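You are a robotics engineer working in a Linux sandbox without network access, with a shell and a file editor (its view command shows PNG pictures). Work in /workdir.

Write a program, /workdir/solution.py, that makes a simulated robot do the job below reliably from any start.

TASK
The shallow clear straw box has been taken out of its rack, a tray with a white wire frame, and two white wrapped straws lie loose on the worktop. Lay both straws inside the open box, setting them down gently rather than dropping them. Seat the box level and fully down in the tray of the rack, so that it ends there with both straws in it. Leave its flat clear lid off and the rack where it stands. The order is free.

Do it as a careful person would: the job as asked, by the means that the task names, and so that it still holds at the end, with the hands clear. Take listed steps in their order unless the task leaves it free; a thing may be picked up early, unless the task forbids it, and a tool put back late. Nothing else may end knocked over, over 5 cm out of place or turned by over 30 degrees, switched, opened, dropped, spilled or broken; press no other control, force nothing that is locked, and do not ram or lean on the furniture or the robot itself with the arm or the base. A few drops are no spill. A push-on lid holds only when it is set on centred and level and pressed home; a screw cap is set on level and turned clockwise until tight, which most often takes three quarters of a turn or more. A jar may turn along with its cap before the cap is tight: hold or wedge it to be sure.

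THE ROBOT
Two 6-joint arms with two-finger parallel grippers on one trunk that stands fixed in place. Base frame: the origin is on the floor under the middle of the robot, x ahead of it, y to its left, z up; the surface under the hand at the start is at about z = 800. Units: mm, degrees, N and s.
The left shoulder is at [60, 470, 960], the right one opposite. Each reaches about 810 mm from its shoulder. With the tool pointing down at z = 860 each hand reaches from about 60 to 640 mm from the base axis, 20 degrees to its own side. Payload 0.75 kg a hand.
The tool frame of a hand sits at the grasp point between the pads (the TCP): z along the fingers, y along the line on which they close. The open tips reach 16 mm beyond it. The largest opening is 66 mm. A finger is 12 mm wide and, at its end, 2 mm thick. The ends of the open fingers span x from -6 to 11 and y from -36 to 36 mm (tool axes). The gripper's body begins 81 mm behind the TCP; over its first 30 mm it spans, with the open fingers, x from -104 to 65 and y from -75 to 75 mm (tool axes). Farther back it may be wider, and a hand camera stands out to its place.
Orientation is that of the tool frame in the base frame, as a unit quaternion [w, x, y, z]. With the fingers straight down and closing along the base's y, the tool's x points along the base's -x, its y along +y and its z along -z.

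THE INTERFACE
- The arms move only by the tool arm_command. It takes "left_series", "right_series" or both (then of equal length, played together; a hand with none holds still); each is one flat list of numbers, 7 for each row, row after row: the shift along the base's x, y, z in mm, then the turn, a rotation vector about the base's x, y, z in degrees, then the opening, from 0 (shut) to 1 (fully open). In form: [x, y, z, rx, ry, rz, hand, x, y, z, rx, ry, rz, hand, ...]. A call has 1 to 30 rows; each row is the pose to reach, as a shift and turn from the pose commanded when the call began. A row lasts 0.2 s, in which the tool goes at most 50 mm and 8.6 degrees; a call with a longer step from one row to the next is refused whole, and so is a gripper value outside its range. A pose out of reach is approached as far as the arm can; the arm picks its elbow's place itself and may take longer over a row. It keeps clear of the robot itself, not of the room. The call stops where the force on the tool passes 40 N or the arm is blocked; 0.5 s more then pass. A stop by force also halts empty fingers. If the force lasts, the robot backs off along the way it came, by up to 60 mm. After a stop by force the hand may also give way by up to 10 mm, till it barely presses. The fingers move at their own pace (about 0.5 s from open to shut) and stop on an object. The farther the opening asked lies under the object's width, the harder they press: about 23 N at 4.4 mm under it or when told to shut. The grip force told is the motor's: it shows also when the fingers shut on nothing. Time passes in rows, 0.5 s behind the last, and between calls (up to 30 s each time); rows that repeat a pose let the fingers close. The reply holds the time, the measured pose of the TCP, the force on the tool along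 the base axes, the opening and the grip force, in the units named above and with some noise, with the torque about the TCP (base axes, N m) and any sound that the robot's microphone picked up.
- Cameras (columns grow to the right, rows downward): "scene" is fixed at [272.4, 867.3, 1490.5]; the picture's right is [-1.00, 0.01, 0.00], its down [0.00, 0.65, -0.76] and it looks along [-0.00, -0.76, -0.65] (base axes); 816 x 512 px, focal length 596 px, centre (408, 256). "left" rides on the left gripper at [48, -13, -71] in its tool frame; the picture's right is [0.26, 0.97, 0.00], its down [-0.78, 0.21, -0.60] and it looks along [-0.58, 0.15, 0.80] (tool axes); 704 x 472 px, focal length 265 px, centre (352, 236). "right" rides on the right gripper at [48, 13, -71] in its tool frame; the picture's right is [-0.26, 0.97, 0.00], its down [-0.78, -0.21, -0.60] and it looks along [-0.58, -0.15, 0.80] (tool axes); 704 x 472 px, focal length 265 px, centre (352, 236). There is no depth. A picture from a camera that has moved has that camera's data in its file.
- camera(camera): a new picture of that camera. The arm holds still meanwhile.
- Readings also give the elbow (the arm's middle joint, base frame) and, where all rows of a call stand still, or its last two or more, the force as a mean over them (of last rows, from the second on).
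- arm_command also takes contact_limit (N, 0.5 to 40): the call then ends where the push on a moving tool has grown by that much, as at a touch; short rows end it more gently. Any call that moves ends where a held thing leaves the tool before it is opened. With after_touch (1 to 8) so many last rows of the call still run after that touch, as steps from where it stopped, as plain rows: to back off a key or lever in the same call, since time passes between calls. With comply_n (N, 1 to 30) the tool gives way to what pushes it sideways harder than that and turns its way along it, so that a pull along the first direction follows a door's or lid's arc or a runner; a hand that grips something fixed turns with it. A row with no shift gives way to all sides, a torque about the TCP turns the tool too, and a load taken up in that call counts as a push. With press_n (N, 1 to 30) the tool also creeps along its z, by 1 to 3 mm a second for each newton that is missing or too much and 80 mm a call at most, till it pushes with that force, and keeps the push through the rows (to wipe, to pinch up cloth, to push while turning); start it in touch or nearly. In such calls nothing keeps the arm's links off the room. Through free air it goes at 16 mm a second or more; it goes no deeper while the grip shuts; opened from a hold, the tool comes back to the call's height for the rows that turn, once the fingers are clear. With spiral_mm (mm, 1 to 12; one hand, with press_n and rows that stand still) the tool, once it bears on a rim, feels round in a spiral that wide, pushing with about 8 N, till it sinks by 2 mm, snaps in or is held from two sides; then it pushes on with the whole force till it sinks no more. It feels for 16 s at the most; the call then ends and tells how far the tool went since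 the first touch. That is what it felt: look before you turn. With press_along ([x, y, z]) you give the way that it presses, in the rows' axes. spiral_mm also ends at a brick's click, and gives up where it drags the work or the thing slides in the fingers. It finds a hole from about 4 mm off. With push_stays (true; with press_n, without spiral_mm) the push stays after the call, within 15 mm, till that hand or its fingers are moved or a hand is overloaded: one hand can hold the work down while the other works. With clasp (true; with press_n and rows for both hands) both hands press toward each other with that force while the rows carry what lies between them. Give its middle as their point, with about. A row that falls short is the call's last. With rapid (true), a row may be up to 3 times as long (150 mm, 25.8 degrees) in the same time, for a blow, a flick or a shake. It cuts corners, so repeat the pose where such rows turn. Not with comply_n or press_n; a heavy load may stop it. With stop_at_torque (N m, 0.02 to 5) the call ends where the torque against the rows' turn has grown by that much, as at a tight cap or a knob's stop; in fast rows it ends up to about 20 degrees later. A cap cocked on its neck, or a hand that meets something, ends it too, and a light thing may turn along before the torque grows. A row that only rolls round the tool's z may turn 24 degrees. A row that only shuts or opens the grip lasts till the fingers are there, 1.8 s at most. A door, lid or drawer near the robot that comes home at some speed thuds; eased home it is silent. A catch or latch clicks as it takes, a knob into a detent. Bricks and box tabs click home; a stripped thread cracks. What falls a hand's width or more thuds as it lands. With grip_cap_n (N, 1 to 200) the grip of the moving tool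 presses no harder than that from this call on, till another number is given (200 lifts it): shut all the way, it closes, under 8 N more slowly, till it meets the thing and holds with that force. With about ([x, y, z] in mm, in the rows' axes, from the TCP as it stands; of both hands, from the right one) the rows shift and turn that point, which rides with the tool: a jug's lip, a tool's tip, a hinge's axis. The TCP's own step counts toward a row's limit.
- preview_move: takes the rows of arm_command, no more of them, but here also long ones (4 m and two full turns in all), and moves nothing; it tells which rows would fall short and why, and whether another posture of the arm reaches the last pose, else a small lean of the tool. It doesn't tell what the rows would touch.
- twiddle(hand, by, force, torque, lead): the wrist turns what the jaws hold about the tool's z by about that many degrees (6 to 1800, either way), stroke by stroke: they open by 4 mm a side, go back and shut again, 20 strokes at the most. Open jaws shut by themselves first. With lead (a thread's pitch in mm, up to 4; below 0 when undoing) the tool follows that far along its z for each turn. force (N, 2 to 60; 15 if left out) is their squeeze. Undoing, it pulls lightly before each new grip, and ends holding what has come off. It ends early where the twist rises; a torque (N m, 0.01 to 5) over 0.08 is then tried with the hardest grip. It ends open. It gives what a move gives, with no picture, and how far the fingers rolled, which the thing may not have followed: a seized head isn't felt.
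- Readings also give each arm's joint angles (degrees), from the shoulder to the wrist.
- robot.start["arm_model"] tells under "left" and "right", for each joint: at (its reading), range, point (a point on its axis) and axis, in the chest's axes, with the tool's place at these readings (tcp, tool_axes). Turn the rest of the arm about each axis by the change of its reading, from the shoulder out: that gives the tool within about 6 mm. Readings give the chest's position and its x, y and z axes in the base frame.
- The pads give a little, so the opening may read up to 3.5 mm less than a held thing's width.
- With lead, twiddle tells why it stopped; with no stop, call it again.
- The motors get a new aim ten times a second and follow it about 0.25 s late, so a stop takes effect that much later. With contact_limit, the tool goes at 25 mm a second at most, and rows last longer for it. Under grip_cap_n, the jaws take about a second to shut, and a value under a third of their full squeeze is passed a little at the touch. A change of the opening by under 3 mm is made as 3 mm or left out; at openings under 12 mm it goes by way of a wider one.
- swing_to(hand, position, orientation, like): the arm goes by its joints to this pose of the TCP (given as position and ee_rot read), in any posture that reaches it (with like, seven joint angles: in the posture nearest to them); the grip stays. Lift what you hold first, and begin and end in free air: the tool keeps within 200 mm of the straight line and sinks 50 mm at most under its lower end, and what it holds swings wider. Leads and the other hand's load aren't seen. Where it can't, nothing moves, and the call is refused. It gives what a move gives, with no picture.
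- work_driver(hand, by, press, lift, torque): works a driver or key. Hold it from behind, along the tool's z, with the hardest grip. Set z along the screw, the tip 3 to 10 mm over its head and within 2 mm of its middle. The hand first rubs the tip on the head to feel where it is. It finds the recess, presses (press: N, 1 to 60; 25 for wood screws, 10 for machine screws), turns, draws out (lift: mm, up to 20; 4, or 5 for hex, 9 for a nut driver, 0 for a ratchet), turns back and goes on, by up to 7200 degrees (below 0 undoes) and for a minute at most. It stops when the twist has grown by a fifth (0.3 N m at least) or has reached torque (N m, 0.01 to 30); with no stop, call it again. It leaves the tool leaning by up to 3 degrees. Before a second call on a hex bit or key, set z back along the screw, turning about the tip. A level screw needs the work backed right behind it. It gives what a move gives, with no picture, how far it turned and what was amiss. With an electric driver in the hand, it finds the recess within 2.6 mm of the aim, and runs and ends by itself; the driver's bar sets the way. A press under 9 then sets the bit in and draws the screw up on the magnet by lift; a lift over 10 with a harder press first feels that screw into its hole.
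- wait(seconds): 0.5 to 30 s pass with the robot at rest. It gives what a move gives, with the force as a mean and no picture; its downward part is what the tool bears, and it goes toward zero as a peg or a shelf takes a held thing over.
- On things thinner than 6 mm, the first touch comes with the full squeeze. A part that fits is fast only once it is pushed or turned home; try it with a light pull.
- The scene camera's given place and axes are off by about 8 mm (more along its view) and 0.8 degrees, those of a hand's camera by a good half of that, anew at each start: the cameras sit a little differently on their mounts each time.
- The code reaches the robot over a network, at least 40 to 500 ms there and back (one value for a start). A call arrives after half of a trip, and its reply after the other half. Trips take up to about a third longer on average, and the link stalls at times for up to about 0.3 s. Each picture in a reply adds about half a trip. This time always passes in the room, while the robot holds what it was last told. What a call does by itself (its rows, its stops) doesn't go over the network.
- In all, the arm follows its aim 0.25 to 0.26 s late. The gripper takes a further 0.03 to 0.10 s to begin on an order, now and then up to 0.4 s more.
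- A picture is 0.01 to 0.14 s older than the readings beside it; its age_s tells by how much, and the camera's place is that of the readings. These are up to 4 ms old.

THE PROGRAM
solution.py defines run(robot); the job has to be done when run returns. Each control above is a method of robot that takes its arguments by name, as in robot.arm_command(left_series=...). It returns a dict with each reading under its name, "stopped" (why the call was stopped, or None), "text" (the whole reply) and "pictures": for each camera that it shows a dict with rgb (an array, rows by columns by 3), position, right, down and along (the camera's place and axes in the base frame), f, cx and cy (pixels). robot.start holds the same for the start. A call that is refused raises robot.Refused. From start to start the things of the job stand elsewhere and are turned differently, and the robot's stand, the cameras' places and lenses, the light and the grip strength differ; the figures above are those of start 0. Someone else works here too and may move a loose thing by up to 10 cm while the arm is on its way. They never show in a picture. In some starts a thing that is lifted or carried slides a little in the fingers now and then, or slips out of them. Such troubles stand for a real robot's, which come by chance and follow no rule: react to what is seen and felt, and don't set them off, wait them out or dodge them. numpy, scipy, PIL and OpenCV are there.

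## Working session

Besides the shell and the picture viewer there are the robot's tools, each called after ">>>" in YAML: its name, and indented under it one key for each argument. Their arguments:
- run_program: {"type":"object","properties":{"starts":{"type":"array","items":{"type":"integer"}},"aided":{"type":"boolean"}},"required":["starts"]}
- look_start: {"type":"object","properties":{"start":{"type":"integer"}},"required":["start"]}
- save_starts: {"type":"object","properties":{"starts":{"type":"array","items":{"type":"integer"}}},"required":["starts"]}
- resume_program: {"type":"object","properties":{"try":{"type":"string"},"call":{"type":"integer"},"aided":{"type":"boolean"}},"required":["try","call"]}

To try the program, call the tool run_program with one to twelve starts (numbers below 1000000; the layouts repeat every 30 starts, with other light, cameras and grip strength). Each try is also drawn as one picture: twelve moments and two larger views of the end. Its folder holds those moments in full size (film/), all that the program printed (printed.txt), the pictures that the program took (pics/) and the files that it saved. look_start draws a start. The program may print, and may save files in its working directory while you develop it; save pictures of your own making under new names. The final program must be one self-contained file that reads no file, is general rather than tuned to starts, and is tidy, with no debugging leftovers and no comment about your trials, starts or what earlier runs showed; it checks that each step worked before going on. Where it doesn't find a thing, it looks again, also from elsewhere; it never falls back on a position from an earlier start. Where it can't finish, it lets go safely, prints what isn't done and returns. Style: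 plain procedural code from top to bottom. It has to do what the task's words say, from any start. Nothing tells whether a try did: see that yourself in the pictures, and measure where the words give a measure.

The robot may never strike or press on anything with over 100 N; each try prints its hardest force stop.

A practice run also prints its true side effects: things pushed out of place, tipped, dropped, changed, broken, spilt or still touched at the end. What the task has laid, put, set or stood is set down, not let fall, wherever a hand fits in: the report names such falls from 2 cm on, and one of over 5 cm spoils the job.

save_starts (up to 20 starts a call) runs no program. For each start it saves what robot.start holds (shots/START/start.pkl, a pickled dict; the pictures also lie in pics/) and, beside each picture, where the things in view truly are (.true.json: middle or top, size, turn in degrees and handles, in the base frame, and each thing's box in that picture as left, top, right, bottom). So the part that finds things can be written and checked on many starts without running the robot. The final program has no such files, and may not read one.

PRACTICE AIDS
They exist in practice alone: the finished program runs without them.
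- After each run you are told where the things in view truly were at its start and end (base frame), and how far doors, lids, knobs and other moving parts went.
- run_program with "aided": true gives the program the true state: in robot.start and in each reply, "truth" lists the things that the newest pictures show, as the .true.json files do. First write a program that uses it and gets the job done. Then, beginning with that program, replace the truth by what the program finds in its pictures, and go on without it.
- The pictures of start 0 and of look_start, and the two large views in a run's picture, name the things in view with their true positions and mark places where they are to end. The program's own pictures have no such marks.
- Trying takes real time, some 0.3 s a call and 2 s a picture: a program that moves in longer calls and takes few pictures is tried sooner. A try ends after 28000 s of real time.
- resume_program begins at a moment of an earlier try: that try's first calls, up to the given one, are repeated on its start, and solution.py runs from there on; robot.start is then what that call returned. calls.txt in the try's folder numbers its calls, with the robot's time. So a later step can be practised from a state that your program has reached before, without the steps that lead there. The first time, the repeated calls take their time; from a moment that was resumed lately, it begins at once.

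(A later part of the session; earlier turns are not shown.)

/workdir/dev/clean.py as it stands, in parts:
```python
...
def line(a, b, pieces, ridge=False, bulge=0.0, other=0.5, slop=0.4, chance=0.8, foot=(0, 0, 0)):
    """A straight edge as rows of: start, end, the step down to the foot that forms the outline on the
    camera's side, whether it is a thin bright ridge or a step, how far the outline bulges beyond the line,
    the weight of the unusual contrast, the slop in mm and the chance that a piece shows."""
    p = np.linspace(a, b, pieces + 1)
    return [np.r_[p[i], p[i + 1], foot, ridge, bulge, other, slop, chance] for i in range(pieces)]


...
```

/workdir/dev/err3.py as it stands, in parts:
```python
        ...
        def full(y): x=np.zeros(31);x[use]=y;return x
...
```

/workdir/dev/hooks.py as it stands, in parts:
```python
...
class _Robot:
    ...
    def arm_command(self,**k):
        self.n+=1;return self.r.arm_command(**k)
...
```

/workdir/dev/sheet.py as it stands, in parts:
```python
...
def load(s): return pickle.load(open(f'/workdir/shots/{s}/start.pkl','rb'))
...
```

```bash
cd /workdir && for r in 011 016 019 020 021; do echo "== $r"; awk '/^def run\(robot\)/{n=NR} {a[NR]=$0} END{for(i=n;i<=NR;i++)print a[i]}' runs/${r}_start15/solution.py | cut -c1-260 | head -24; done; cat runs/021_start15/trace.txt | tail -n +9 | cut -c1-100; cat runs/011_start15/printed.txt | head -3
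```

```text
== 011
def run(robot):
    def go(ops):
        return robot.arm_command(left_series=[v for op in ops for v in [0,0,0,0,0,0,op/66]])
    def pic(n):
        go([40,40]);cv2.imwrite('g%s.png'%n,robot.camera(camera='left')['pictures']['left']['rgb'][...,::-1])
    pic('00')
    for k,(a,op) in enumerate(((18,10.5),(30,10.5),(18,10),(30,10),(18,9.5),(30,9.5),(18,9))):
        o=[]
        for _ in range(5):
            go([a,a]);r=go([op]);w=go([op,op])
            o.append('%.1f/%.1f>%.1f/%.1f'%(r['left_opening'],r['left_grasp_force'],w['left_opening'],w['left_grasp_force']))
        print(a,op,*o);pic('%02d'%(k+1))
== 016
def run(robot):
    out=open('trace.txt','w')
    go(robot,[24,24]);w0=width(robot);W=11.5
    for cap in (2,3):
      for i in range(14):
        a=17+np.random.rand()*3
        r0=go(robot,[a,a],grip_cap_n=cap);p=r0['left_opening'];op=W-1.3-.6*np.random.rand()
        R=[go(robot,[op],grip_cap_n=cap),go(robot,[op]*3),go(robot,[op]*6)]
        go(robot,[22+np.random.rand()*3]*2);W=11.5*width(robot)/w0
        print('cap %d pre %.1f ask %.1f'%(cap,p,op),*['| %.1fs %.1f/%.1f'%(r['clock']-r0['clock'],r['left_opening'],r['left_grasp_force']) for r in R],'width %.2f'%W,file=out,flush=True)
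== 019
def run(robot):
    out=open('trace.txt','w');sg=[1]
    def timed(ops):
        sg[0]*=-1
        return robot.arm_command(left_series=[v for i,op in enumerate(ops) for v in [0,0,6*sg[0]*(i+1),0,0,0,op/66]])
    robot.arm_command(left_series=[0,0,40,0,0,0,30/66,0,0,80,0,0,0,30/66])
    for a,op in ((13.0,11),(15.5,10.7)):
      for n in (1,2,3):
        o=[]
        for i in range(12):
            go(robot,[66]);r0=go(robot,[a,a]);time.sleep(np.random.rand()*.1);r=timed([op]*n);w=go(robot,[op])
            o.append('%.1f>%.1f/%.0f@%.1f>%.1f'%(r0['left_opening'],r['left_opening'],r['left_grasp_force'],r['clock']-r0['clock'],w['left_opening']))
        print(a,op,n,*o,file=out,flush=True)
== 020
def run(robot):
    out=open('trace.txt','w');rng=np.random.default_rng(5)
    print('w0 %.2f'%width(robot),file=out,flush=True)
    for i in range(50):
        go(robot,[30,30]);time.sleep(rng.random()*.1)
        r=go(robot,[rng.uniform(17.2,19.5)]*2);p=r['left_opening']
        target=p-np.round(p-10.5);time.sleep(rng.random()*.1)
        a=go(robot,[target+.3]);o=['%.1f/%.1f@%.1f'%(a['left_opening'],a['left_grasp_force'],a['clock']-r['clock'])]
        m=a['left_opening']
        for n in (3,8):
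            a=go(robot,[m]*n);o.append('%.1f/%.1f'%(a['left_opening'],a['left_grasp_force']))
        print(i,'p %.1f target %.1f'%(p,target),*o,file=out,flush=True)
        if a['left_opening']<9.5: break
    go(robot,[30,30]);print('w1 %.2f'%width(robot),file=out,flush=True)
== 021
def run(robot):
    out=open('trace.txt','w');rng=np.random.default_rng(5)
    def series(tag,asks,n):
      for i in range(n):
        go(robot,[66,66]);go(robot,[30,30]);time.sleep(rng.random()*.1)
        r=go(robot,[18]*2);p=r['left_opening']
        time.sleep(rng.random()*.1)
        a=go(robot,asks);o=['%.1f/%.1f@%.1f'%(a['left_opening'],a['left_grasp_force'],a['clock']-r['clock'])]
        time.sleep(1.5)
        for k in (3,8):
            a=go(robot,[asks[-1]]*k);o.append('%.1f/%.1f'%(a['left_opening'],a['left_grasp_force']))
        print(tag,i,'p %.1f'%p,*o,a['left_position'][2],a['left_ft_force'][2],file=out,flush=True)
        if a['left_opening']<9.5: return False
      return True
    if not series('A',[10.8],8): return
    if not series('B',[10.35,10.8],25): return
    for k in range(4):
        robot.arm_command(left_series=[0,0,-2,0,0,0,10.8/66]*3)
        if not series('B down %d'%(2*k+2),[10.35,10.8],4): return
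B 0 p 18.0 10.9/2.4@1.2 10.9/2.5 10.9/2.7 817.2 1.2
B 1 p 17.7 11.1/0.9@1.0 11.1/1.2 11.1/1.2 817.1 -0.1
B 2 p 18.0 10.9/2.0@1.2 10.9/2.4 10.9/2.5 817.8 1.1
B 3 p 17.7 11.1/1.3@1.0 11.1/0.8 11.1/1.4 817.0 0.7
B 4 p 18.0 10.9/2.5@1.3 10.9/2.8 10.9/2.3 817.6 -0.9
B 5 p 18.0 10.9/1.8@1.3 10.9/2.1 10.9/2.6 817.6 0.7
B 6 p 17.9 11.1/1.0@1.7 11.1/1.2 11.1/1.4 818.2 0.5
B 7 p 18.0 10.9/2.8@1.2 10.9/2.7 10.9/2.3 818.1 2.6
B 8 p 17.7 10.9/0.2@2.0 10.9/0.7 10.9/0.3 817.6 -0.3
B 9 p 18.0 10.5/2.3@1.2 10.5/2.5 10.5/1.9 817.5 0.8
B 10 p 17.9 16.3/0.4@1.9 10.9/0.0 10.9/0.0 817.8 0.2
B 11 p 18.0 10.5/1.7@1.3 10.5/1.4 10.5/1.7 817.3 -1.0
B 12 p 17.7 10.9/0.2@1.1 10.9/0.1 10.9/0.0 817.6 -0.3
B 13 p 17.7 10.9/0.2@5.8 10.9/0.3 10.9/0.5 817.1 0.0
B 14 p 18.0 10.5/1.7@1.3 10.5/1.2 10.5/1.3 817.5 0.4
B 15 p 18.4 10.5/0.1@5.8 10.5/0.7 10.5/0.9 817.2 -0.9
B 16 p 17.9 10.9/0.0@1.2 10.9/0.1 10.9/0.2 817.7 1.0
B 17 p 17.9 10.9/0.3@1.0 10.9/0.3 10.9/0.2 817.5 -0.4
B 18 p 18.0 10.5/2.3@1.3 10.5/1.8 10.5/1.5 817.9 0.5
B 19 p 17.7 10.7/0.1@5.9 10.7/0.6 10.7/0.3 817.9 0.6
B 20 p 18.0 10.5/1.7@1.0 10.5/1.7 10.5/1.9 817.9 0.6
B 21 p 18.4 10.5/1.1@5.8 10.5/1.0 10.5/1.0 817.6 0.2
B 22 p 17.9 10.9/0.1@1.2 10.9/0.0 10.9/0.2 817.3 -0.1
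B 23 p 17.7 10.9/0.4@1.1 10.9/0.2 10.9/0.0 817.5 0.2
B 24 p 17.7 10.9/0.5@1.1 10.9/0.1 10.9/0.1 817.6 -1.1
B down 2 0 p 17.9 10.5/2.5@1.2 10.5/2.1 10.5/2.2 817.1 1.7
B down 2 1 p 18.4 10.5/1.3@5.7 10.5/1.0 10.5/0.9 816.8 2.0
B down 2 2 p 18.5 10.7/1.0@5.9 10.7/0.7 10.7/0.8 816.9 1.1
B down 2 3 p 17.9 10.9/0.0@1.1 10.9/0.1 10.9/0.0 816.6 0.1
B down 4 0 p 18.0 10.5/1.5@1.3 10.5/1.7 10.5/2.0 816.3 2.7
B down 4 1 p 17.9 10.9/0.1@5.9 10.9/0.1 10.9/0.2 815.4 2.6
B down 4 2 p 18.0 10.5/1.7@1.2 10.5/1.8 10.5/1.2 815.3 2.4
B down 4 3 p 18.5 10.7/0.3@1.0 10.7/0.9 10.7/0.8 815.1 1.9
B down 6 0 p 17.7 10.9/1.1@5.9 10.9/0.4 10.9/0.3 814.1 3.6
B down 6 1 p 17.9 10.9/0.1@1.2 10.9/0.1 10.9/0.0 814.1 1.5
B down 6 2 p 17.9 10.5/2.3@1.2 10.5/2.1 10.5/2.0 814.1 4.2
B down 6 3 p 17.7 10.9/0.5@5.8 10.9/0.6 10.9/0.3 813.9 2.6
B down 8 0 p 17.9 10.7/1.1@1.8 10.7/1.1 10.7/0.7 813.9 5.2
B down 8 1 p 18.4 10.9/1.4@1.2 10.9/0.8 10.9/1.2 813.8 6.2
B down 8 2 p 17.7 10.9/0.1@5.8 10.9/0.0 10.9/0.1 813.9 7.2
B down 8 3 p 18.5 10.9/1.0@5.8 10.9/0.1 10.9/0.9 814.1 4.8
18 10.5 10.9/2.8>10.9/3.1 13.4/0.2>10.9/0.3 10.9/0.7>10.9/0.2 10.9/0.6>10.9/0.1 10.9/0.1>10.9/0.0
30 10.5 10.9/0.0>10.9/0.0 10.9/0.0>10.9/0.1 10.9/0.1>10.9/0.1 10.9/0.0>10.9/0.0 10.9/0.1>10.9/0.1
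18 10 10.5/2.3>10.5/2.2 12.9/1.0>10.5/1.3 9.2/12.6>10.4/0.9 10.4/1.2>10.2/0.7 10.4/0.1>10.4/0.0
```

```bash
cd /workdir && cat > solution.py <<'EOF'
import numpy as np,time
def go(robot,ops,dz=0,**k): return robot.arm_command(left_series=[v for op in ops for v in [0,0,dz,0,0,0,op/66]],**k)
def run(robot):
    rng=np.random.default_rng(1)
    go(robot,[30,30],2.5)
    for ask in (9.6,9.6,9.3,9.0):
      o=[]
      for i in range(6):
        go(robot,[66,66]);r=go(robot,[rng.uniform(17,19)]*2);time.sleep(rng.random()*.1)
        a=go(robot,[ask]);b=go(robot,[ask]*3)
        o.append('%.1f: %.1f/%.1f@%.1f %.1f/%.1f@%.1f |'%(r['left_opening'],a['left_opening'],a['left_grasp_force'],a['clock']-r['clock'],b['left_opening'],b['left_grasp_force'],b['clock']-a['clock']))
      print(ask,*o)
EOF
sed -n 24,28p runs/030_start19/calls.txt; grep -n "touch\|fingers" runs/030_start19/trace.txt | head -3 | cut -c1-200
```

```text
24 51.9 s arm_command
25 52.9 s arm_command
26 53.9 s arm_command
27 55.4 s arm_command
28 56.8 s arm_command
25:#14 fingers l 30 -> 30.0 0.1 [ 337.4  333.3  859.5 -109.5    0.2    0. ]
28:#26 touch l [ 336.2  334.3  815.5 -110.     0.3   -0.2] True z [ 8.1  6.6  5.2  3.7  2.7  2.1  0.4 -0.3 -0.5 -0.5] Fz [ 6.5  6.2  5.8  6.4  5.2  6.3  5.4  5.5 12.2  1.6] err [ 0.4  0.3 -0.5 -0.3 -0
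29:#27 fingers l 18.1 -> 18.5 0.0 [ 336.7  334.7  815.1 -110.3    0.2    0.2]
```

>>> resume_program:
  try: "030_start19"
  call: 25

```text
start 19: the program ran to its end; ended at 195 s after 97 calls; force stops 0; side effects: straw is still touched; picture: runs/031_start19/film.png
truly, at the start (base frame, mm): wrapped straw middle [449.0, 152.0, 803.0], turned -69.0 degrees; clear straw box middle [324.0, 7.0, 820.0], turned 87.0 degrees; wrapped straw middle [336.0, 337.0, 803.0], turned 160.0 degrees; cup rack top [310.0, -218.0, 804.0], turned 153.0 degrees; cup rack middle [300.0, -238.0, 904.0], turned 153.0 degrees; bottle cap middle [616.0, 441.0, 917.0], turned -30.0 degrees; bottle cap middle [671.0, 399.0, 954.0], turned -20.0 degrees
truly, at the end (base frame, mm): wrapped straw middle [449.0, 152.0, 803.0], turned -69.0 degrees; clear straw box middle [324.0, 7.0, 820.0], turned 87.0 degrees; wrapped straw middle [337.0, 338.0, 803.0], turned 160.0 degrees; cup rack top [310.0, -218.0, 804.0], turned 153.0 degrees; sesame oil bottle middle [616.0, 441.0, 870.0], turned -30.0 degrees; bottle cap middle [616.0, 441.0, 917.0], turned -30.0 degrees; cup rack middle [300.0, -238.0, 904.0], turned 153.0 degrees; glove box middle [450.0, 650.0, 821.0], turned -90.0 degrees; vinegar bottle middle [671.0, 399.0, 880.0], turned -20.0 degrees; straw box lid middle [330.0, -550.0, 802.0], turned -90.0 degrees; chilli oil bottle middle [663.0, 456.0, 877.0], turned -50.0 degrees; pepper jar middle [638.0, 528.0, 863.0], turned -90.0 degrees; bottle cap middle [663.0, 456.0, 930.0], turned -50.0 degrees; jar lid middle [638.0, 528.0, 902.0], turned -90.0 degrees; bottle cap middle [671.0, 399.0, 954.0], turned -20.0 degrees; turntable tray middle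 [691.0, 478.0, 820.0], turned to -0.0 degrees (shut 0.0, open 360.0)
truly, parts that move: turntable tray turns from 0 (shut) to 360 (open) degrees: -0 at the start, -0 to -0 on the way, -0 at the end
9.6 18.3: 10.3/13.3@1.1 10.3/13.5@1.4 | 17.6: 10.7/5.3@1.1 10.7/5.3@1.4 | 18.1: 10.1/13.2@1.2 10.1/13.7@1.5 | 18.5: 10.7/5.9@1.2 10.7/5.8@1.5 | 18.3: 10.7/6.3@1.2 10.7/6.7@1.5 | 18.1: 10.1/13.9@1.5 10.1/13.3@1.4 |
9.6 17.8: 10.9/4.4@1.3 10.9/3.9@1.4 | 17.4: 10.7/6.0@1.3 10.7/5.6@1.4 | 17.2: 10.1/13.6@1.2 10.1/13.2@1.5 | 17.2: 10.5/6.9@1.3 10.5/6.7@1.4 | 18.7: 10.7/5.2@1.3 10.7/5.5@1.4 | 18.5: 10.7/6.6@1.1 10.7/6.0@1.4 |
9.3 19.1: 10.5/7.9@1.3 10.5/7.3@1.4 | 18.7: 10.7/5.6@1.3 10.7/5.0@1.4 | 17.2: 10.5/7.3@1.3 10.5/7.5@1.5 | 18.3: 10.5/6.4@1.3 10.5/6.6@1.4 | 18.5: 10.7/6.8@1.4 10.7/5.7@1.4 | 18.7: 10.7/5.5@1.3 10.7/4.8@1.4 |
9.0 17.0: 10.5/7.4@1.3 10.5/7.7@1.4 | 17.4: 10.7/5.9@1.1 10.7/5.6@1.4 | 17.8: 10.1/14.2@1.1 10.1/14.5@1.4 | 17.8: 10.1/14.4@1.5 10.1/14.5@1.4 | 18.3: 10.5/6.8@1.2 10.5/5.8@1.5 | 17.6: 10.7/5.2@1.4 10.7/5.4@1.4 |
```

```bash
cd /workdir && export OMP_NUM_THREADS=1 OPENBLAS_NUM_THREADS=1 && python dev/lk.py -n -f1 30s0:1l,3lr,4l,9l,11l
```

```text
(no output)
```

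View /workdir/dev/v.png

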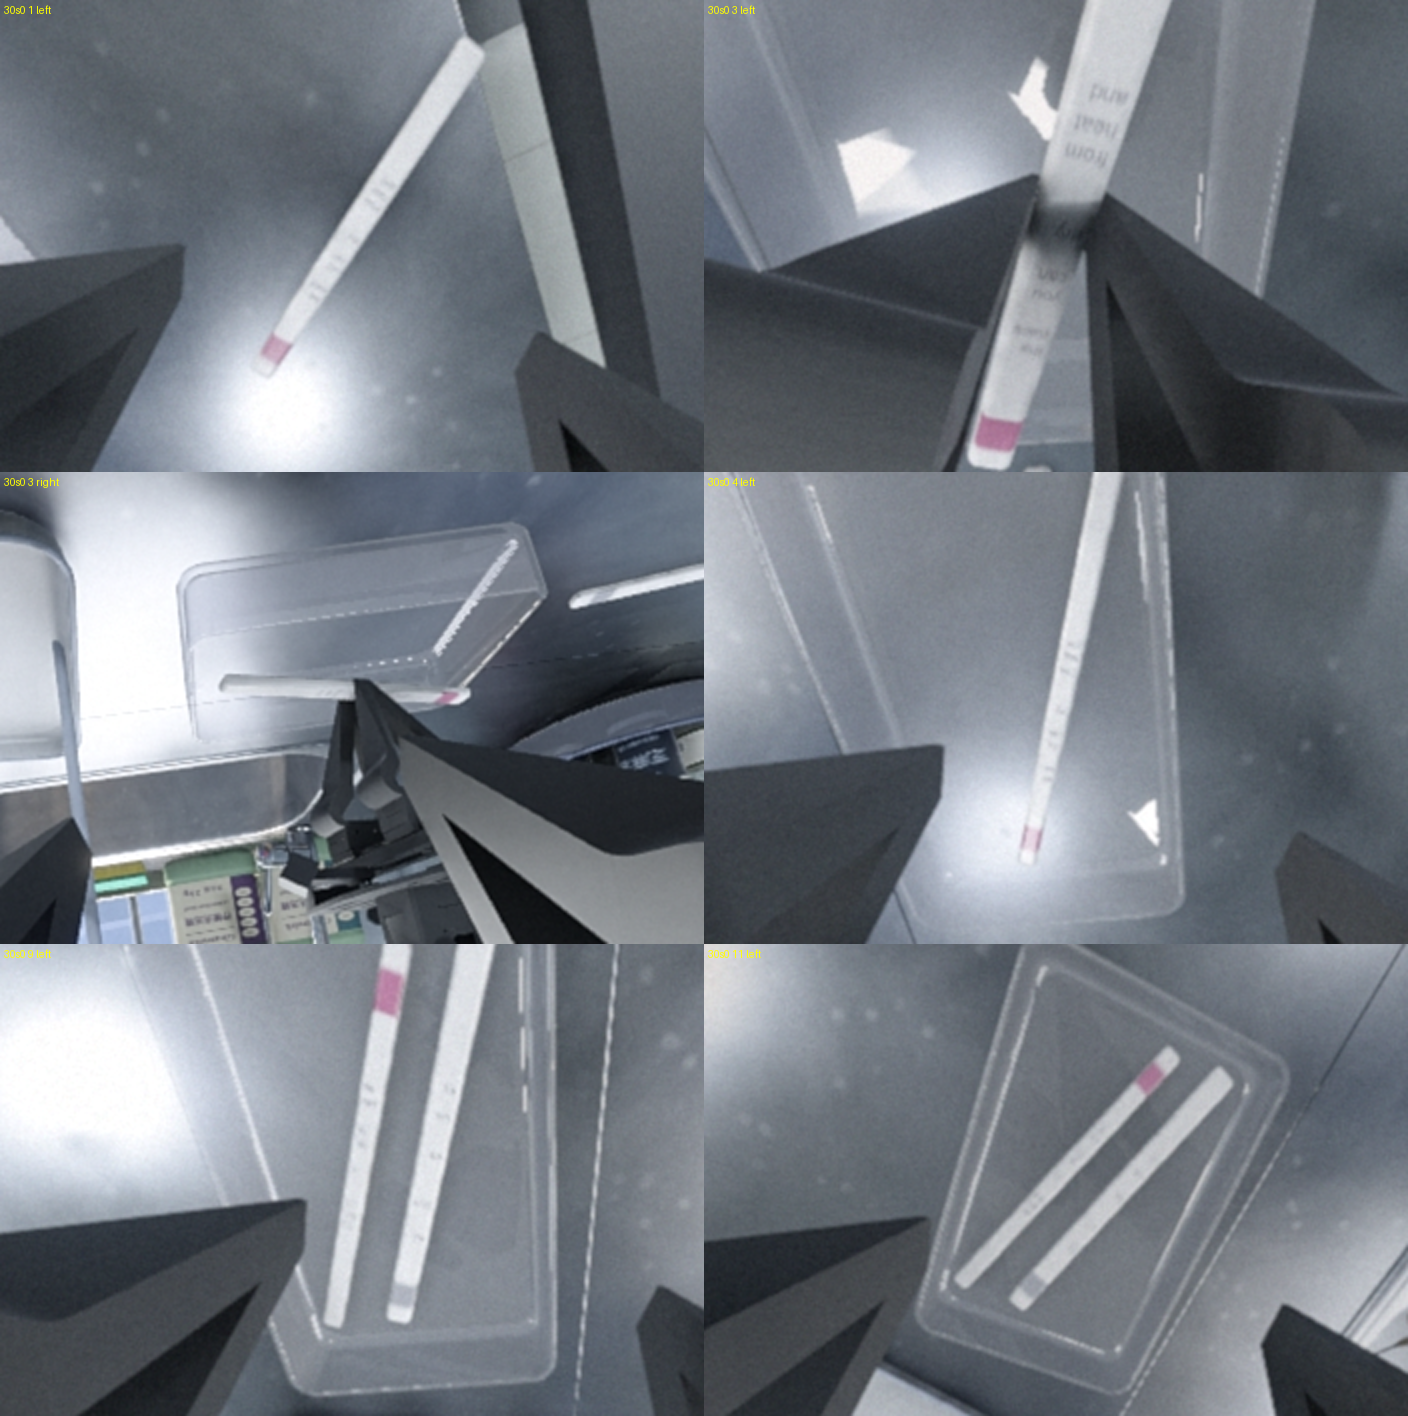

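```bash
cd /workdir && cat > solution.py <<'EOF'
import numpy as np,time,pickle
def go(robot,ops,dz=0,**k): return robot.arm_command(left_series=[v for op in ops for v in [0,0,dz,0,0,0,op/66]],**k)
def run(robot):
    rng=np.random.default_rng(1);D=[]
    r=go(robot,[30,30])
    for i in range(110):
        pre=rng.uniform(15,30);ask=rng.uniform(8,12);time.sleep(rng.random()*.1)
        p=go(robot,[pre]*2);time.sleep(rng.random()*.1)
        a=go(robot,[ask]);b=go(robot,[ask])
        D.append([r['left_opening'],pre,p['left_opening'],p['clock']-r['clock'],ask,a['left_opening'],a['left_grasp_force'],a['clock']-p['clock'],b['left_opening'],b['clock']-a['clock']]);r=b
    np.save('D.npy',np.array(D))
EOF
```

```text
(no output)
```

>>> run_program:
  starts: [0,3,7,19]
  aided: true

```text
start 0: the program ran to its end; ended at 392 s after 331 calls; force stops 0; side effects: none; picture: runs/032_start0/film.png
truly, at the start (base frame, mm): wrapped straw middle [271.0, 240.0, 803.0], turned -58.0 degrees; clear straw box middle [450.0, 151.0, 820.0], turned -177.0 degrees; wrapped straw middle [439.0, 387.0, 803.0], turned -169.0 degrees; cup rack top [443.0, -75.0, 804.0], turned -100.0 degrees; cup rack middle [464.0, -79.0, 904.0], turned -100.0 degrees; bottle cap middle [616.0, 491.0, 917.0], turned -30.0 degrees; bottle cap middle [671.0, 449.0, 954.0], turned -20.0 degrees
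truly, at the end (base frame, mm): wrapped straw middle [271.0, 240.0, 803.0], turned -58.0 degrees; clear straw box middle [450.0, 151.0, 820.0], turned -177.0 degrees; wrapped straw middle [439.0, 387.0, 803.0], turned -169.0 degrees; cup rack top [443.0, -75.0, 804.0], turned -100.0 degrees; cup rack middle [464.0, -79.0, 904.0], turned -100.0 degrees; bottle cap middle [616.0, 491.0, 917.0], turned -30.0 degrees; bottle cap middle [671.0, 449.0, 954.0], turned -20.0 degrees

start 3: the program ran to its end; ended at 328 s after 331 calls; force stops 0; side effects: none; picture: runs/032_start3/film.png
truly, at the start (base frame, mm): wrapped straw middle [420.0, 160.0, 803.0], turned 71.0 degrees; clear straw box middle [400.0, 40.0, 820.0], turned -90.0 degrees; wrapped straw middle [332.0, 272.0, 803.0], turned 120.0 degrees; cup rack top [400.0, -134.0, 804.0], turned -104.0 degrees; cup rack middle [421.0, -139.0, 904.0], turned -104.0 degrees; bottle cap middle [616.0, 441.0, 917.0], turned -30.0 degrees; bottle cap middle [671.0, 399.0, 954.0], turned -20.0 degrees; sesame oil bottle middle [616.0, 441.0, 870.0], turned -30.0 degrees; bottle cap middle [663.0, 456.0, 930.0], turned -50.0 degrees; vinegar bottle middle [671.0, 399.0, 880.0], turned -20.0 degrees; bottle cap middle [731.0, 413.0, 981.0], turned 2.0 degrees; chilli oil bottle middle [663.0, 456.0, 877.0], turned -50.0 degrees; bottle cap middle [711.0, 481.0, 1035.0], turned -10.0 degrees; oyster sauce bottle middle [731.0, 413.0, 897.0], turned 2.0 degrees; soy sauce bottle middle [711.0, 481.0, 930.0], turned -10.0 degrees; turntable tray middle [691.0, 478.0, 820.0], turned to -0.0 degrees (shut 0.0, open 360.0)
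truly, at the end (base frame, mm): wrapped straw middle [420.0, 160.0, 803.0], turned 71.0 degrees; clear straw box middle [400.0, 40.0, 820.0], turned -90.0 degrees; wrapped straw middle [332.0, 272.0, 803.0], turned 120.0 degrees; cup rack top [400.0, -134.0, 804.0], turned -104.0 degrees; cup rack middle [421.0, -139.0, 904.0], turned -104.0 degrees; bottle cap middle [616.0, 441.0, 917.0], turned -30.0 degrees; bottle cap middle [671.0, 399.0, 954.0], turned -20.0 degrees; sesame oil bottle middle [616.0, 441.0, 870.0], turned -30.0 degrees; bottle cap middle [663.0, 456.0, 930.0], turned -50.0 degrees; vinegar bottle middle [671.0, 399.0, 880.0], turned -20.0 degrees; bottle cap middle [731.0, 413.0, 981.0], turned 2.0 degrees; chilli oil bottle middle [663.0, 456.0, 877.0], turned -50.0 degrees; bottle cap middle [711.0, 481.0, 1035.0], turned -10.0 degrees; oyster sauce bottle middle [731.0, 413.0, 897.0], turned 2.0 degrees; soy sauce bottle middle [711.0, 481.0, 930.0], turned -10.0 degrees; turntable tray middle [691.0, 478.0, 820.0], turned to -0.0 degrees (shut 0.0, open 360.0)
truly, parts that move: turntable tray turns from 0 (shut) to 360 (open) degrees: -0 at the start, -0 to -0 on the way, -0 at the end

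start 7: the program ran to its end; ended at 330 s after 331 calls; force stops 0; side effects: none; picture: runs/032_start7/film.png
truly, at the start (base frame, mm): wrapped straw middle [434.0, 146.0, 803.0], turned 90.0 degrees; clear straw box middle [400.0, 40.0, 820.0], turned -90.0 degrees; wrapped straw middle [317.0, 299.0, 803.0], turned -167.0 degrees; cup rack top [361.0, -114.0, 804.0], turned 91.0 degrees; cup rack middle [339.0, -114.0, 904.0], turned 91.0 degrees
truly, at the end (base frame, mm): wrapped straw middle [434.0, 146.0, 803.0], turned 90.0 degrees; clear straw box middle [400.0, 40.0, 820.0], turned -90.0 degrees; wrapped straw middle [317.0, 299.0, 803.0], turned -167.0 degrees; cup rack top [361.0, -114.0, 804.0], turned 91.0 degrees; cup rack middle [339.0, -114.0, 904.0], turned 91.0 degrees

start 19: the program ran to its end; ended at 417 s after 331 calls; force stops 0; side effects: none; picture: runs/032_start19/film.png
truly, at the start (base frame, mm): wrapped straw middle [449.0, 152.0, 803.0], turned -69.0 degrees; clear straw box middle [324.0, 7.0, 820.0], turned 87.0 degrees; wrapped straw middle [336.0, 337.0, 803.0], turned 160.0 degrees; cup rack top [310.0, -218.0, 804.0], turned 153.0 degrees; cup rack middle [300.0, -238.0, 904.0], turned 153.0 degrees; bottle cap middle [616.0, 441.0, 917.0], turned -30.0 degrees; bottle cap middle [671.0, 399.0, 954.0], turned -20.0 degrees
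truly, at the end (base frame, mm): wrapped straw middle [449.0, 152.0, 803.0], turned -69.0 degrees; clear straw box middle [324.0, 7.0, 820.0], turned 87.0 degrees; wrapped straw middle [336.0, 337.0, 803.0], turned 160.0 degrees; cup rack top [310.0, -218.0, 804.0], turned 153.0 degrees; cup rack middle [300.0, -238.0, 904.0], turned 153.0 degrees; bottle cap middle [616.0, 441.0, 917.0], turned -30.0 degrees; bottle cap middle [671.0, 399.0, 954.0], turned -20.0 degrees
```

```bash
cd /workdir && cat > /tmp/g.py <<'EOF'
import numpy as np,cv2
im=np.full((1200,1500,3),255,np.uint8)
for k,s in enumerate((0,3,7,19)):
    D=np.load(f'runs/032_start{s}/D.npy');r0,pre,p,tp,ask,a,f,ta,b,tb=D.T
    print(s,'q',np.round(np.diff(np.unique(a))[:8],1),'err sd %.2f mean %.2f range'%((a-ask).std(),(a-ask).mean()),np.round(np.percentile(a-ask,[0,5,50,95,100]),2),'pre err',np.round(np.percentile(p-pre,[0,5,50,95,100]),2),'changed',(a!=b).sum(),'t',np.round(np.percentile(ta,[0,50,90,100]),1),'long',(ta>np.median(ta)+.35).sum())
    def P(col,x,y,c,x0,x1,y0,y1):
        cv2.rectangle(im,(col*500+10,k*300+10),(col*500+490,k*300+290),(0,0,0))
        for t in np.arange(np.ceil(x0),x1): cv2.line(im,(int(col*500+10+(t-x0)/(x1-x0)*480),k*300+10),(int(col*500+10+(t-x0)/(x1-x0)*480),k*300+290),(225,225,225))
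        for t in np.arange(np.ceil(y0*2)/2,y1,.5): cv2.line(im,(col*500+10,int(k*300+290-(t-y0)/(y1-y0)*280)),(col*500+490,int(k*300+290-(t-y0)/(y1-y0)*280)),(225,225,225) if t else (0,0,0))
        for u,v,w in zip(x,y,c): cv2.circle(im,(int(col*500+10+(u-x0)/(x1-x0)*480),int(k*300+290-(v-y0)/(y1-y0)*280)),3,(0,0,255) if w else (200,0,0),-1)
    lng=ta>np.median(ta)+.35
    P(0,p-ask,a-ask,lng,3,22,-1.3,1.3);P(1,(p-ask)%1,a-ask,lng,0,1,-1.3,1.3);P(2,p-r0,(p-r0+.5)%1-.5,tp>np.median(tp)+.35,3,22,-1.3,1.3)
cv2.imwrite('dev/v.png',im)
EOF
python /tmp/g.py
```

```text
0 q [0.4 0.4 0.4 0.4 0.4 0.4 0.4 0.4] err sd 0.43 mean -0.01 range [-0.98 -0.7  -0.03  0.74  1.  ] pre err [-0.7  -0.56 -0.01  0.45  0.61] changed 0 t [0.9 1.1 1.2 1.3] long 0
3 q [0.7 0.4 0.4 0.3 0.3 0.4 0.3 0.4] err sd 0.47 mean -0.00 range [-1.06 -0.83  0.01  0.79  0.98] pre err [-0.6  -0.5  -0.01  0.47  0.52] changed 0 t [0.8 1.  1.1 1.3] long 0
7 q [1.9 1.1 1.2] err sd 0.45 mean -0.00 range [-1.01 -0.77 -0.03  0.68  0.84] pre err [-0.54 -0.46  0.03  0.52  0.61] changed 0 t [0.8 1.  1.1 1.3] long 0
19 q [0.3 0.2 0.2 0.2 0.2 0.2 0.2 0.2] err sd 0.47 mean -0.00 range [-0.98 -0.89 -0.01  0.81  0.98] pre err [-0.59 -0.44  0.03  0.42  0.56] changed 0 t [1.  1.3 1.3 1.7] long 1
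```

View /workdir/dev/v.png

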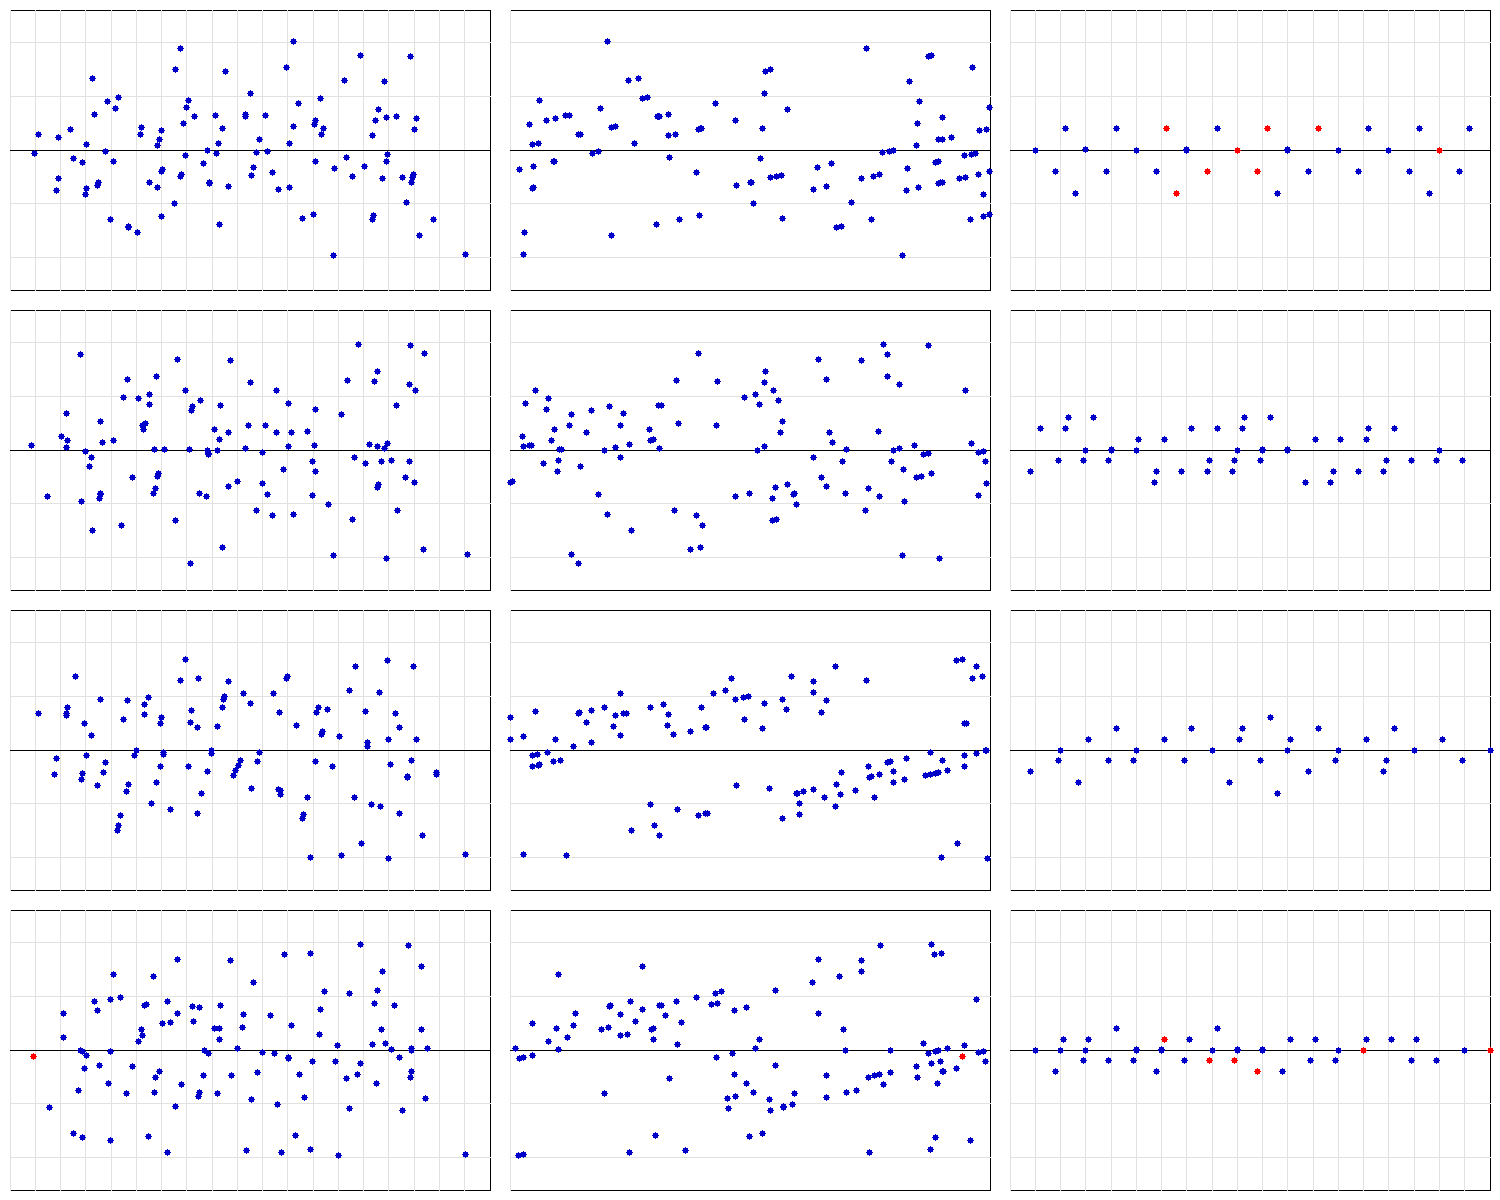

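```bash
cd /workdir && sed -i 's/P(0,p-ask,a-ask,lng,3,22,-1.3,1.3);P(1,(p-ask)%1,a-ask,lng,0,1,-1.3,1.3);P(2,.*/P(0,ask,a,lng,7.5,12.5,7,13);P(1,p-ask,p-a,lng,3,13,3,13);P(2,p,a,lng,14,31,7,13)/' /tmp/g.py && python /tmp/g.py >/dev/null; python -c "
import numpy as np
np.set_printoptions(suppress=True,precision=2,linewidth=150)
for s in (7,19):
  D=np.load(f'/workdir/runs/032_start{s}/D.npy');print(D[:14][:,[0,1,2,4,5,7]])"
```

```text
[[30.   22.68 23.2  11.8  12.2   1.1 ]
 [12.2  19.68 20.1   9.69  9.9   1.  ]
 [ 9.9  23.24 23.2   8.11  8.    1.1 ]
 [ 8.   19.95 20.1  11.15 11.    1.1 ]
 [11.   17.01 17.1   9.61  9.9   1.  ]
 [ 9.9  26.26 25.8   9.12  9.9   1.1 ]
 [ 9.9  29.42 28.9  10.9  11.    1.  ]
 [11.   17.41 17.1  11.88 12.2   0.8 ]
 [12.2  24.35 23.9  11.11 11.    1.1 ]
 [11.   15.59 16.   10.11  9.9   0.9 ]
 [ 9.9  24.62 25.1  11.41 11.    1.1 ]
 [11.   27.6  28.1  10.04  9.9   1.1 ]
 [ 9.9  17.22 17.1  11.28 11.    1.1 ]
 [11.   17.87 17.9  11.21 11.    1.  ]]
[[30.   22.68 23.1  11.8  12.    1.3 ]
 [12.   19.68 19.9   9.69 10.1   1.1 ]
 [10.1  23.24 23.1   8.11  8.    1.3 ]
 [ 8.   19.95 19.9  11.15 10.9   1.3 ]
 [10.9  17.01 17.    9.61 10.1   1.  ]
 [10.1  26.26 26.    9.12 10.1   1.3 ]
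 [10.1  29.42 29.   10.9  10.9   1.3 ]
 [10.9  17.41 17.   11.88 12.    1.1 ]
 [12.   24.35 23.9  11.11 10.9   1.3 ]
 [10.9  15.59 16.   10.11 10.1   1.2 ]
 [10.1  24.62 25.   11.41 10.9   1.3 ]
 [10.9  27.6  27.9  10.04 10.1   1.3 ]
 [10.1  17.22 17.   11.28 10.9   1.3 ]
 [10.9  17.87 18.1  11.21 10.9   1.2 ]]
```

View /workdir/dev/v.png

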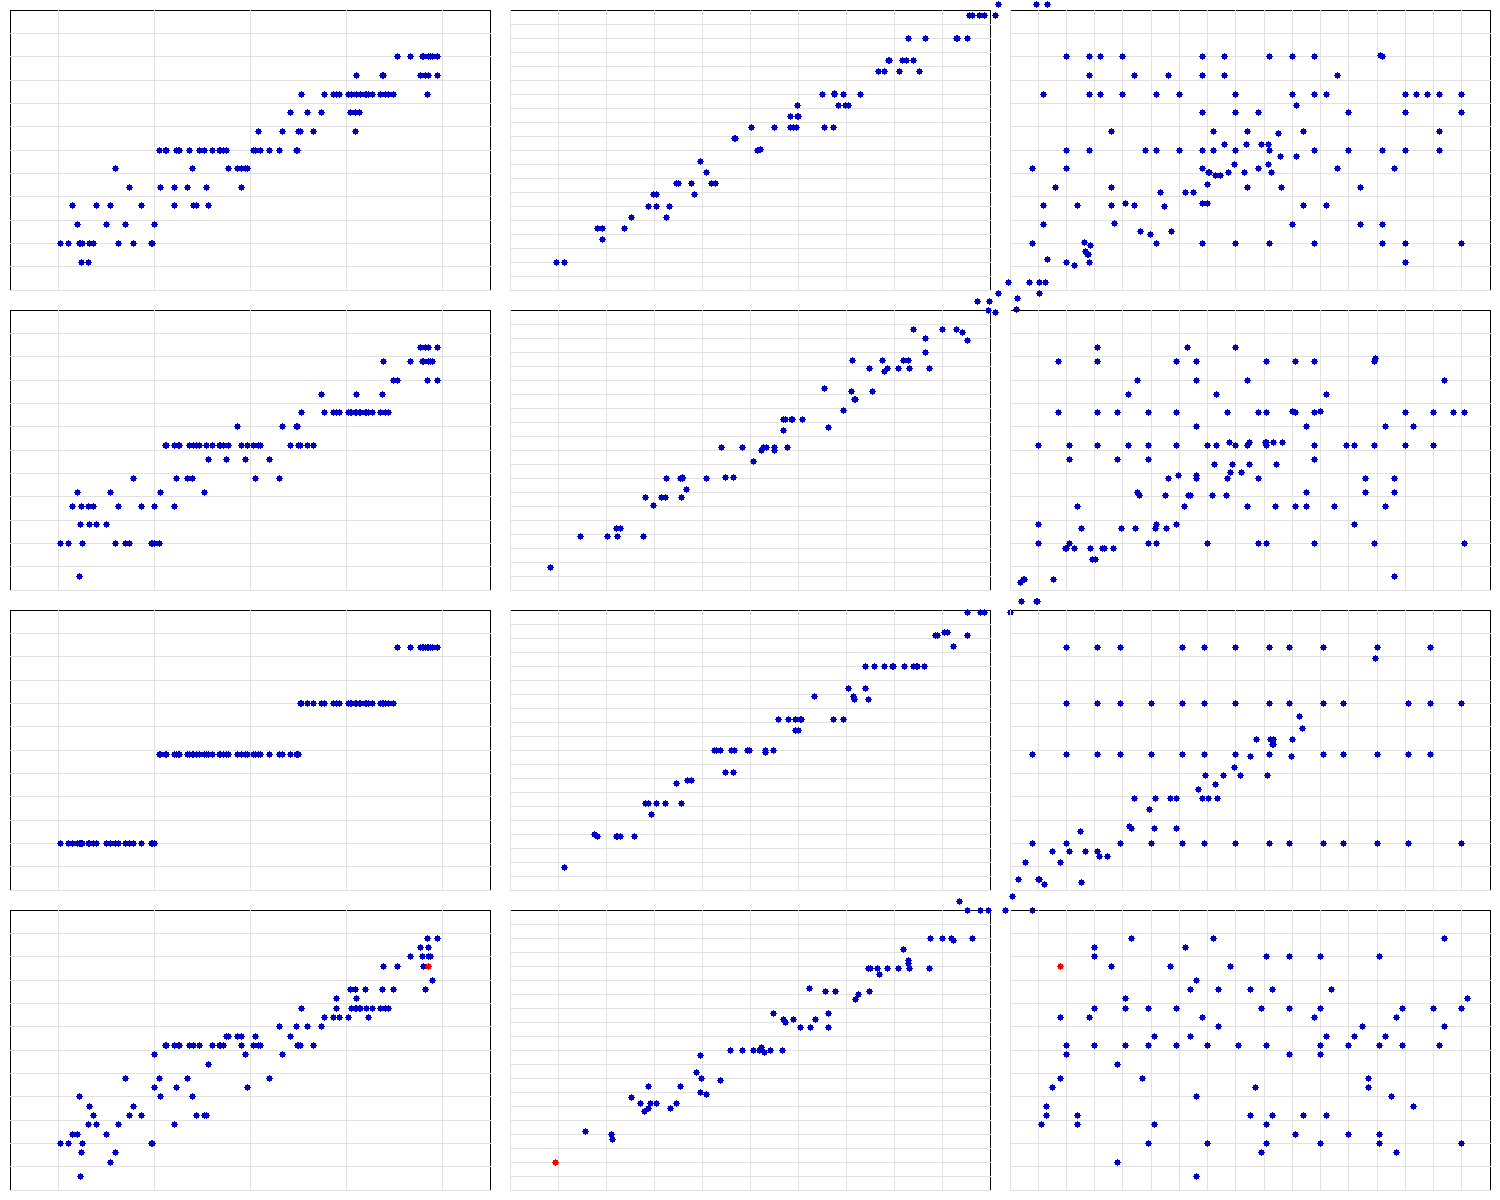

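```bash
cd /workdir && python -c "
import numpy as np
for s in (19,3):
  D=np.load(f'/workdir/runs/032_start{s}/D.npy');print(s)
  print(' '.join('%.1f>%.1f%s %.1f>%.1f%s |'%(d[1],d[2],'*'*int(d[3]>np.median(D[:,3])+.35),d[4],d[5],'*'*int(d[7]>np.median(D[:,7])+.35)) for d in D[:(110 if s==19 else 50)]))"
```

```text
19
22.7>23.1 11.8>12.0 | 19.7>19.9 9.7>10.1 | 23.2>23.1 8.1>8.0 | 19.9>19.9 11.2>10.9 | 17.0>17.0 9.6>10.1 | 26.3>26.0 9.1>10.1 | 29.4>29.0 10.9>10.9 | 17.4>17.0 11.9>12.0 | 24.4>23.9 11.1>10.9 | 15.6>16.0 10.1>10.1 | 24.6>25.0 11.4>10.9 | 27.6>27.9 10.0>10.1 | 17.2>17.0 11.3>10.9 | 17.9>18.1 11.2>10.9 | 27.8>27.9 11.4>10.9 | 19.1>18.9 8.0>8.0 | 27.5>27.9 9.1>10.1 | 27.1>27.1 11.9>12.0 | 28.4>27.9 9.7>10.1 | 25.1>25.0 11.7>12.0 | 24.9>25.0 9.0>8.0 | 27.5>27.1 8.3>8.0 | 20.6>21.0 9.3>10.1 | 20.9>21.0 8.0>8.0 | 16.6>17.0 10.5>10.9 | 24.8>25.0 9.7>10.1 | 27.2>27.1 9.4>10.1 | 29.9>30.0 9.0>8.0 | 18.9>18.9 11.1>10.9 | 20.6>21.0 9.7>10.1 | 23.8>23.9 11.4>10.9 | 21.7>22.1 9.5>10.1 | 19.3>18.9 9.3>10.1 | 29.6>30.0 11.1>10.9 | 24.0>23.9 11.7>12.0 | 16.2>16.0 10.0>9.9 | 22.6>22.9 11.1>10.9 | 22.9>22.9 8.6>7.8 | 19.4>19.7* 11.4>11.8 | 17.8>17.8 9.6>9.7 | 20.9>20.6 11.9>11.5 | 22.8>22.7 9.2>9.2 | 18.0>18.3 12.0>12.4 | 24.6>24.4 9.5>8.6 | 15.3>15.5* 10.0>9.2 | 26.2>26.2 9.8>10.3 | 15.3>15.1* 9.2>8.4 | 27.7>27.3 10.4>10.3 | 20.4>20.4* 11.0>11.3 | 20.6>20.4 9.9>10.3 | 23.4>23.3 9.6>8.6 | 27.9>27.7 10.9>10.7 | 26.7>26.7 9.0>9.2 | 23.1>23.3 11.1>11.3 | 15.5>15.3 8.7>8.6 | 17.4>17.6 11.8>11.8 | 17.2>16.8 10.9>10.7 | 15.7>15.8 8.7>9.4 | 21.8>21.4* 11.8>11.3 | 25.1>25.4 11.4>11.3 | 16.8>16.4 9.4>8.6 | 18.9>18.7 9.1>9.4 | 26.1>26.5 10.6>10.5 | 21.4>21.4* 10.7>10.5 | 15.3>15.3 8.3>8.8 | 21.9>21.8 11.5>11.8 | 27.4>27.7 8.2>7.8 | 26.3>26.7 9.4>9.4 | 20.1>20.4 11.5>11.3 | 28.9>29.4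 10.5>10.5 | 22.0>22.5* 8.4>8.6 | 15.5>15.8 11.2>10.7 | 25.1>24.8 10.8>10.7 | 16.0>15.8 11.9>11.8* | 20.2>20.8 11.0>10.7 | 19.2>18.7 10.2>9.4 | 21.4>21.4 10.3>10.5 | 27.6>27.5 8.2>9.0 | 24.3>23.9 9.0>9.9 | 24.7>25.0 10.3>9.9 | 18.2>17.8 8.6>7.6 | 20.5>20.6 8.2>7.3 | 16.0>16.4* 8.3>8.4 | 27.1>27.5 9.1>9.0 | 26.2>26.0 8.5>8.2 | 17.7>18.1 10.5>10.1 | 22.4>22.1 10.1>10.1 | 18.2>18.1 11.1>11.1 | 22.7>23.1 9.2>10.1 | 20.6>21.0 10.5>10.1 | 27.5>27.1 8.2>8.2 | 28.9>29.2 10.7>10.1 | 21.6>21.0* 10.5>10.1 | 18.1>18.1 9.4>10.1 | 16.8>17.0 11.9>12.2 | 20.4>20.2 11.8>12.2 | 18.0>18.1 9.9>10.1 | 18.8>19.1 8.4>8.4 | 20.8>21.2* 11.9>12.4 | 27.2>27.3 9.9>10.3 | 29.2>29.4 11.8>12.4 | 25.7>25.2 8.9>8.6 | 21.0>20.6 9.4>9.0 | 24.2>24.1 8.2>8.2 | 29.9>30.2* 10.9>11.1 | 25.2>25.2 9.8>10.3 | 19.6>19.1 10.1>10.3 | 23.0>23.1* 8.6>8.4 | 22.1>22.5 11.2>11.3 | 28.0>28.3* 8.8>8.8 |
3
22.7>23.1 11.8>11.9 | 19.7>19.9 9.7>10.1 | 23.2>23.1 8.1>8.0 | 19.9>19.9 11.2>10.8 | 17.0>17.1 9.6>10.1 | 26.3>25.9 9.1>10.1 | 29.4>29.0 10.9>10.8 | 17.4>17.1 11.9>11.9 | 24.4>24.1 11.1>10.8 | 15.6>16.1 10.1>10.1 | 24.6>24.8 11.4>10.8 | 27.6>28.0 10.0>10.1 | 17.2>17.1 11.3>10.8 | 17.9>17.8 11.2>10.8 | 27.8>28.0 11.4>10.8 | 19.1>18.9 8.0>8.0 | 27.5>28.0 9.1>10.1 | 27.1>26.9 11.9>11.9 | 28.4>28.0 9.7>10.1 | 25.1>24.8 11.7>11.9 | 24.9>24.8 9.0>8.0 | 27.5>26.9 8.3>8.0 | 20.6>21.0 9.3>10.1 | 20.9>21.0 8.0>8.0 | 16.6>17.1 10.5>10.8 | 24.8>24.8* 9.7>10.1 | 27.2>26.9 9.4>10.1 | 29.9>30.1 9.0>8.0 | 18.9>18.9 11.1>10.8 | 20.6>21.0 9.7>10.1 | 23.8>24.1 11.4>10.8 | 21.7>22.0 9.5>10.1 | 19.3>18.9 9.3>10.1 | 29.6>30.1 11.1>10.8 | 24.0>24.1 11.7>11.9 | 16.2>16.1 10.0>9.8 | 22.6>22.8 11.1>10.8 | 22.9>22.8 8.6>8.0 | 19.4>19.9* 11.4>11.9 | 17.8>17.8 9.6>9.8 | 20.9>20.6 11.9>11.9 | 22.8>22.8 9.2>9.4 | 18.0>18.5* 12.0>11.5 | 24.6>24.5 9.5>9.1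 | 15.3>15.0 10.0>10.1 | 26.2>25.9 9.8>10.1 | 15.3>15.0 9.2>10.1 | 27.7>28.0 10.4>10.1 | 20.4>19.9 11.0>10.8 | 20.6>21.0 9.9>10.1 |
```

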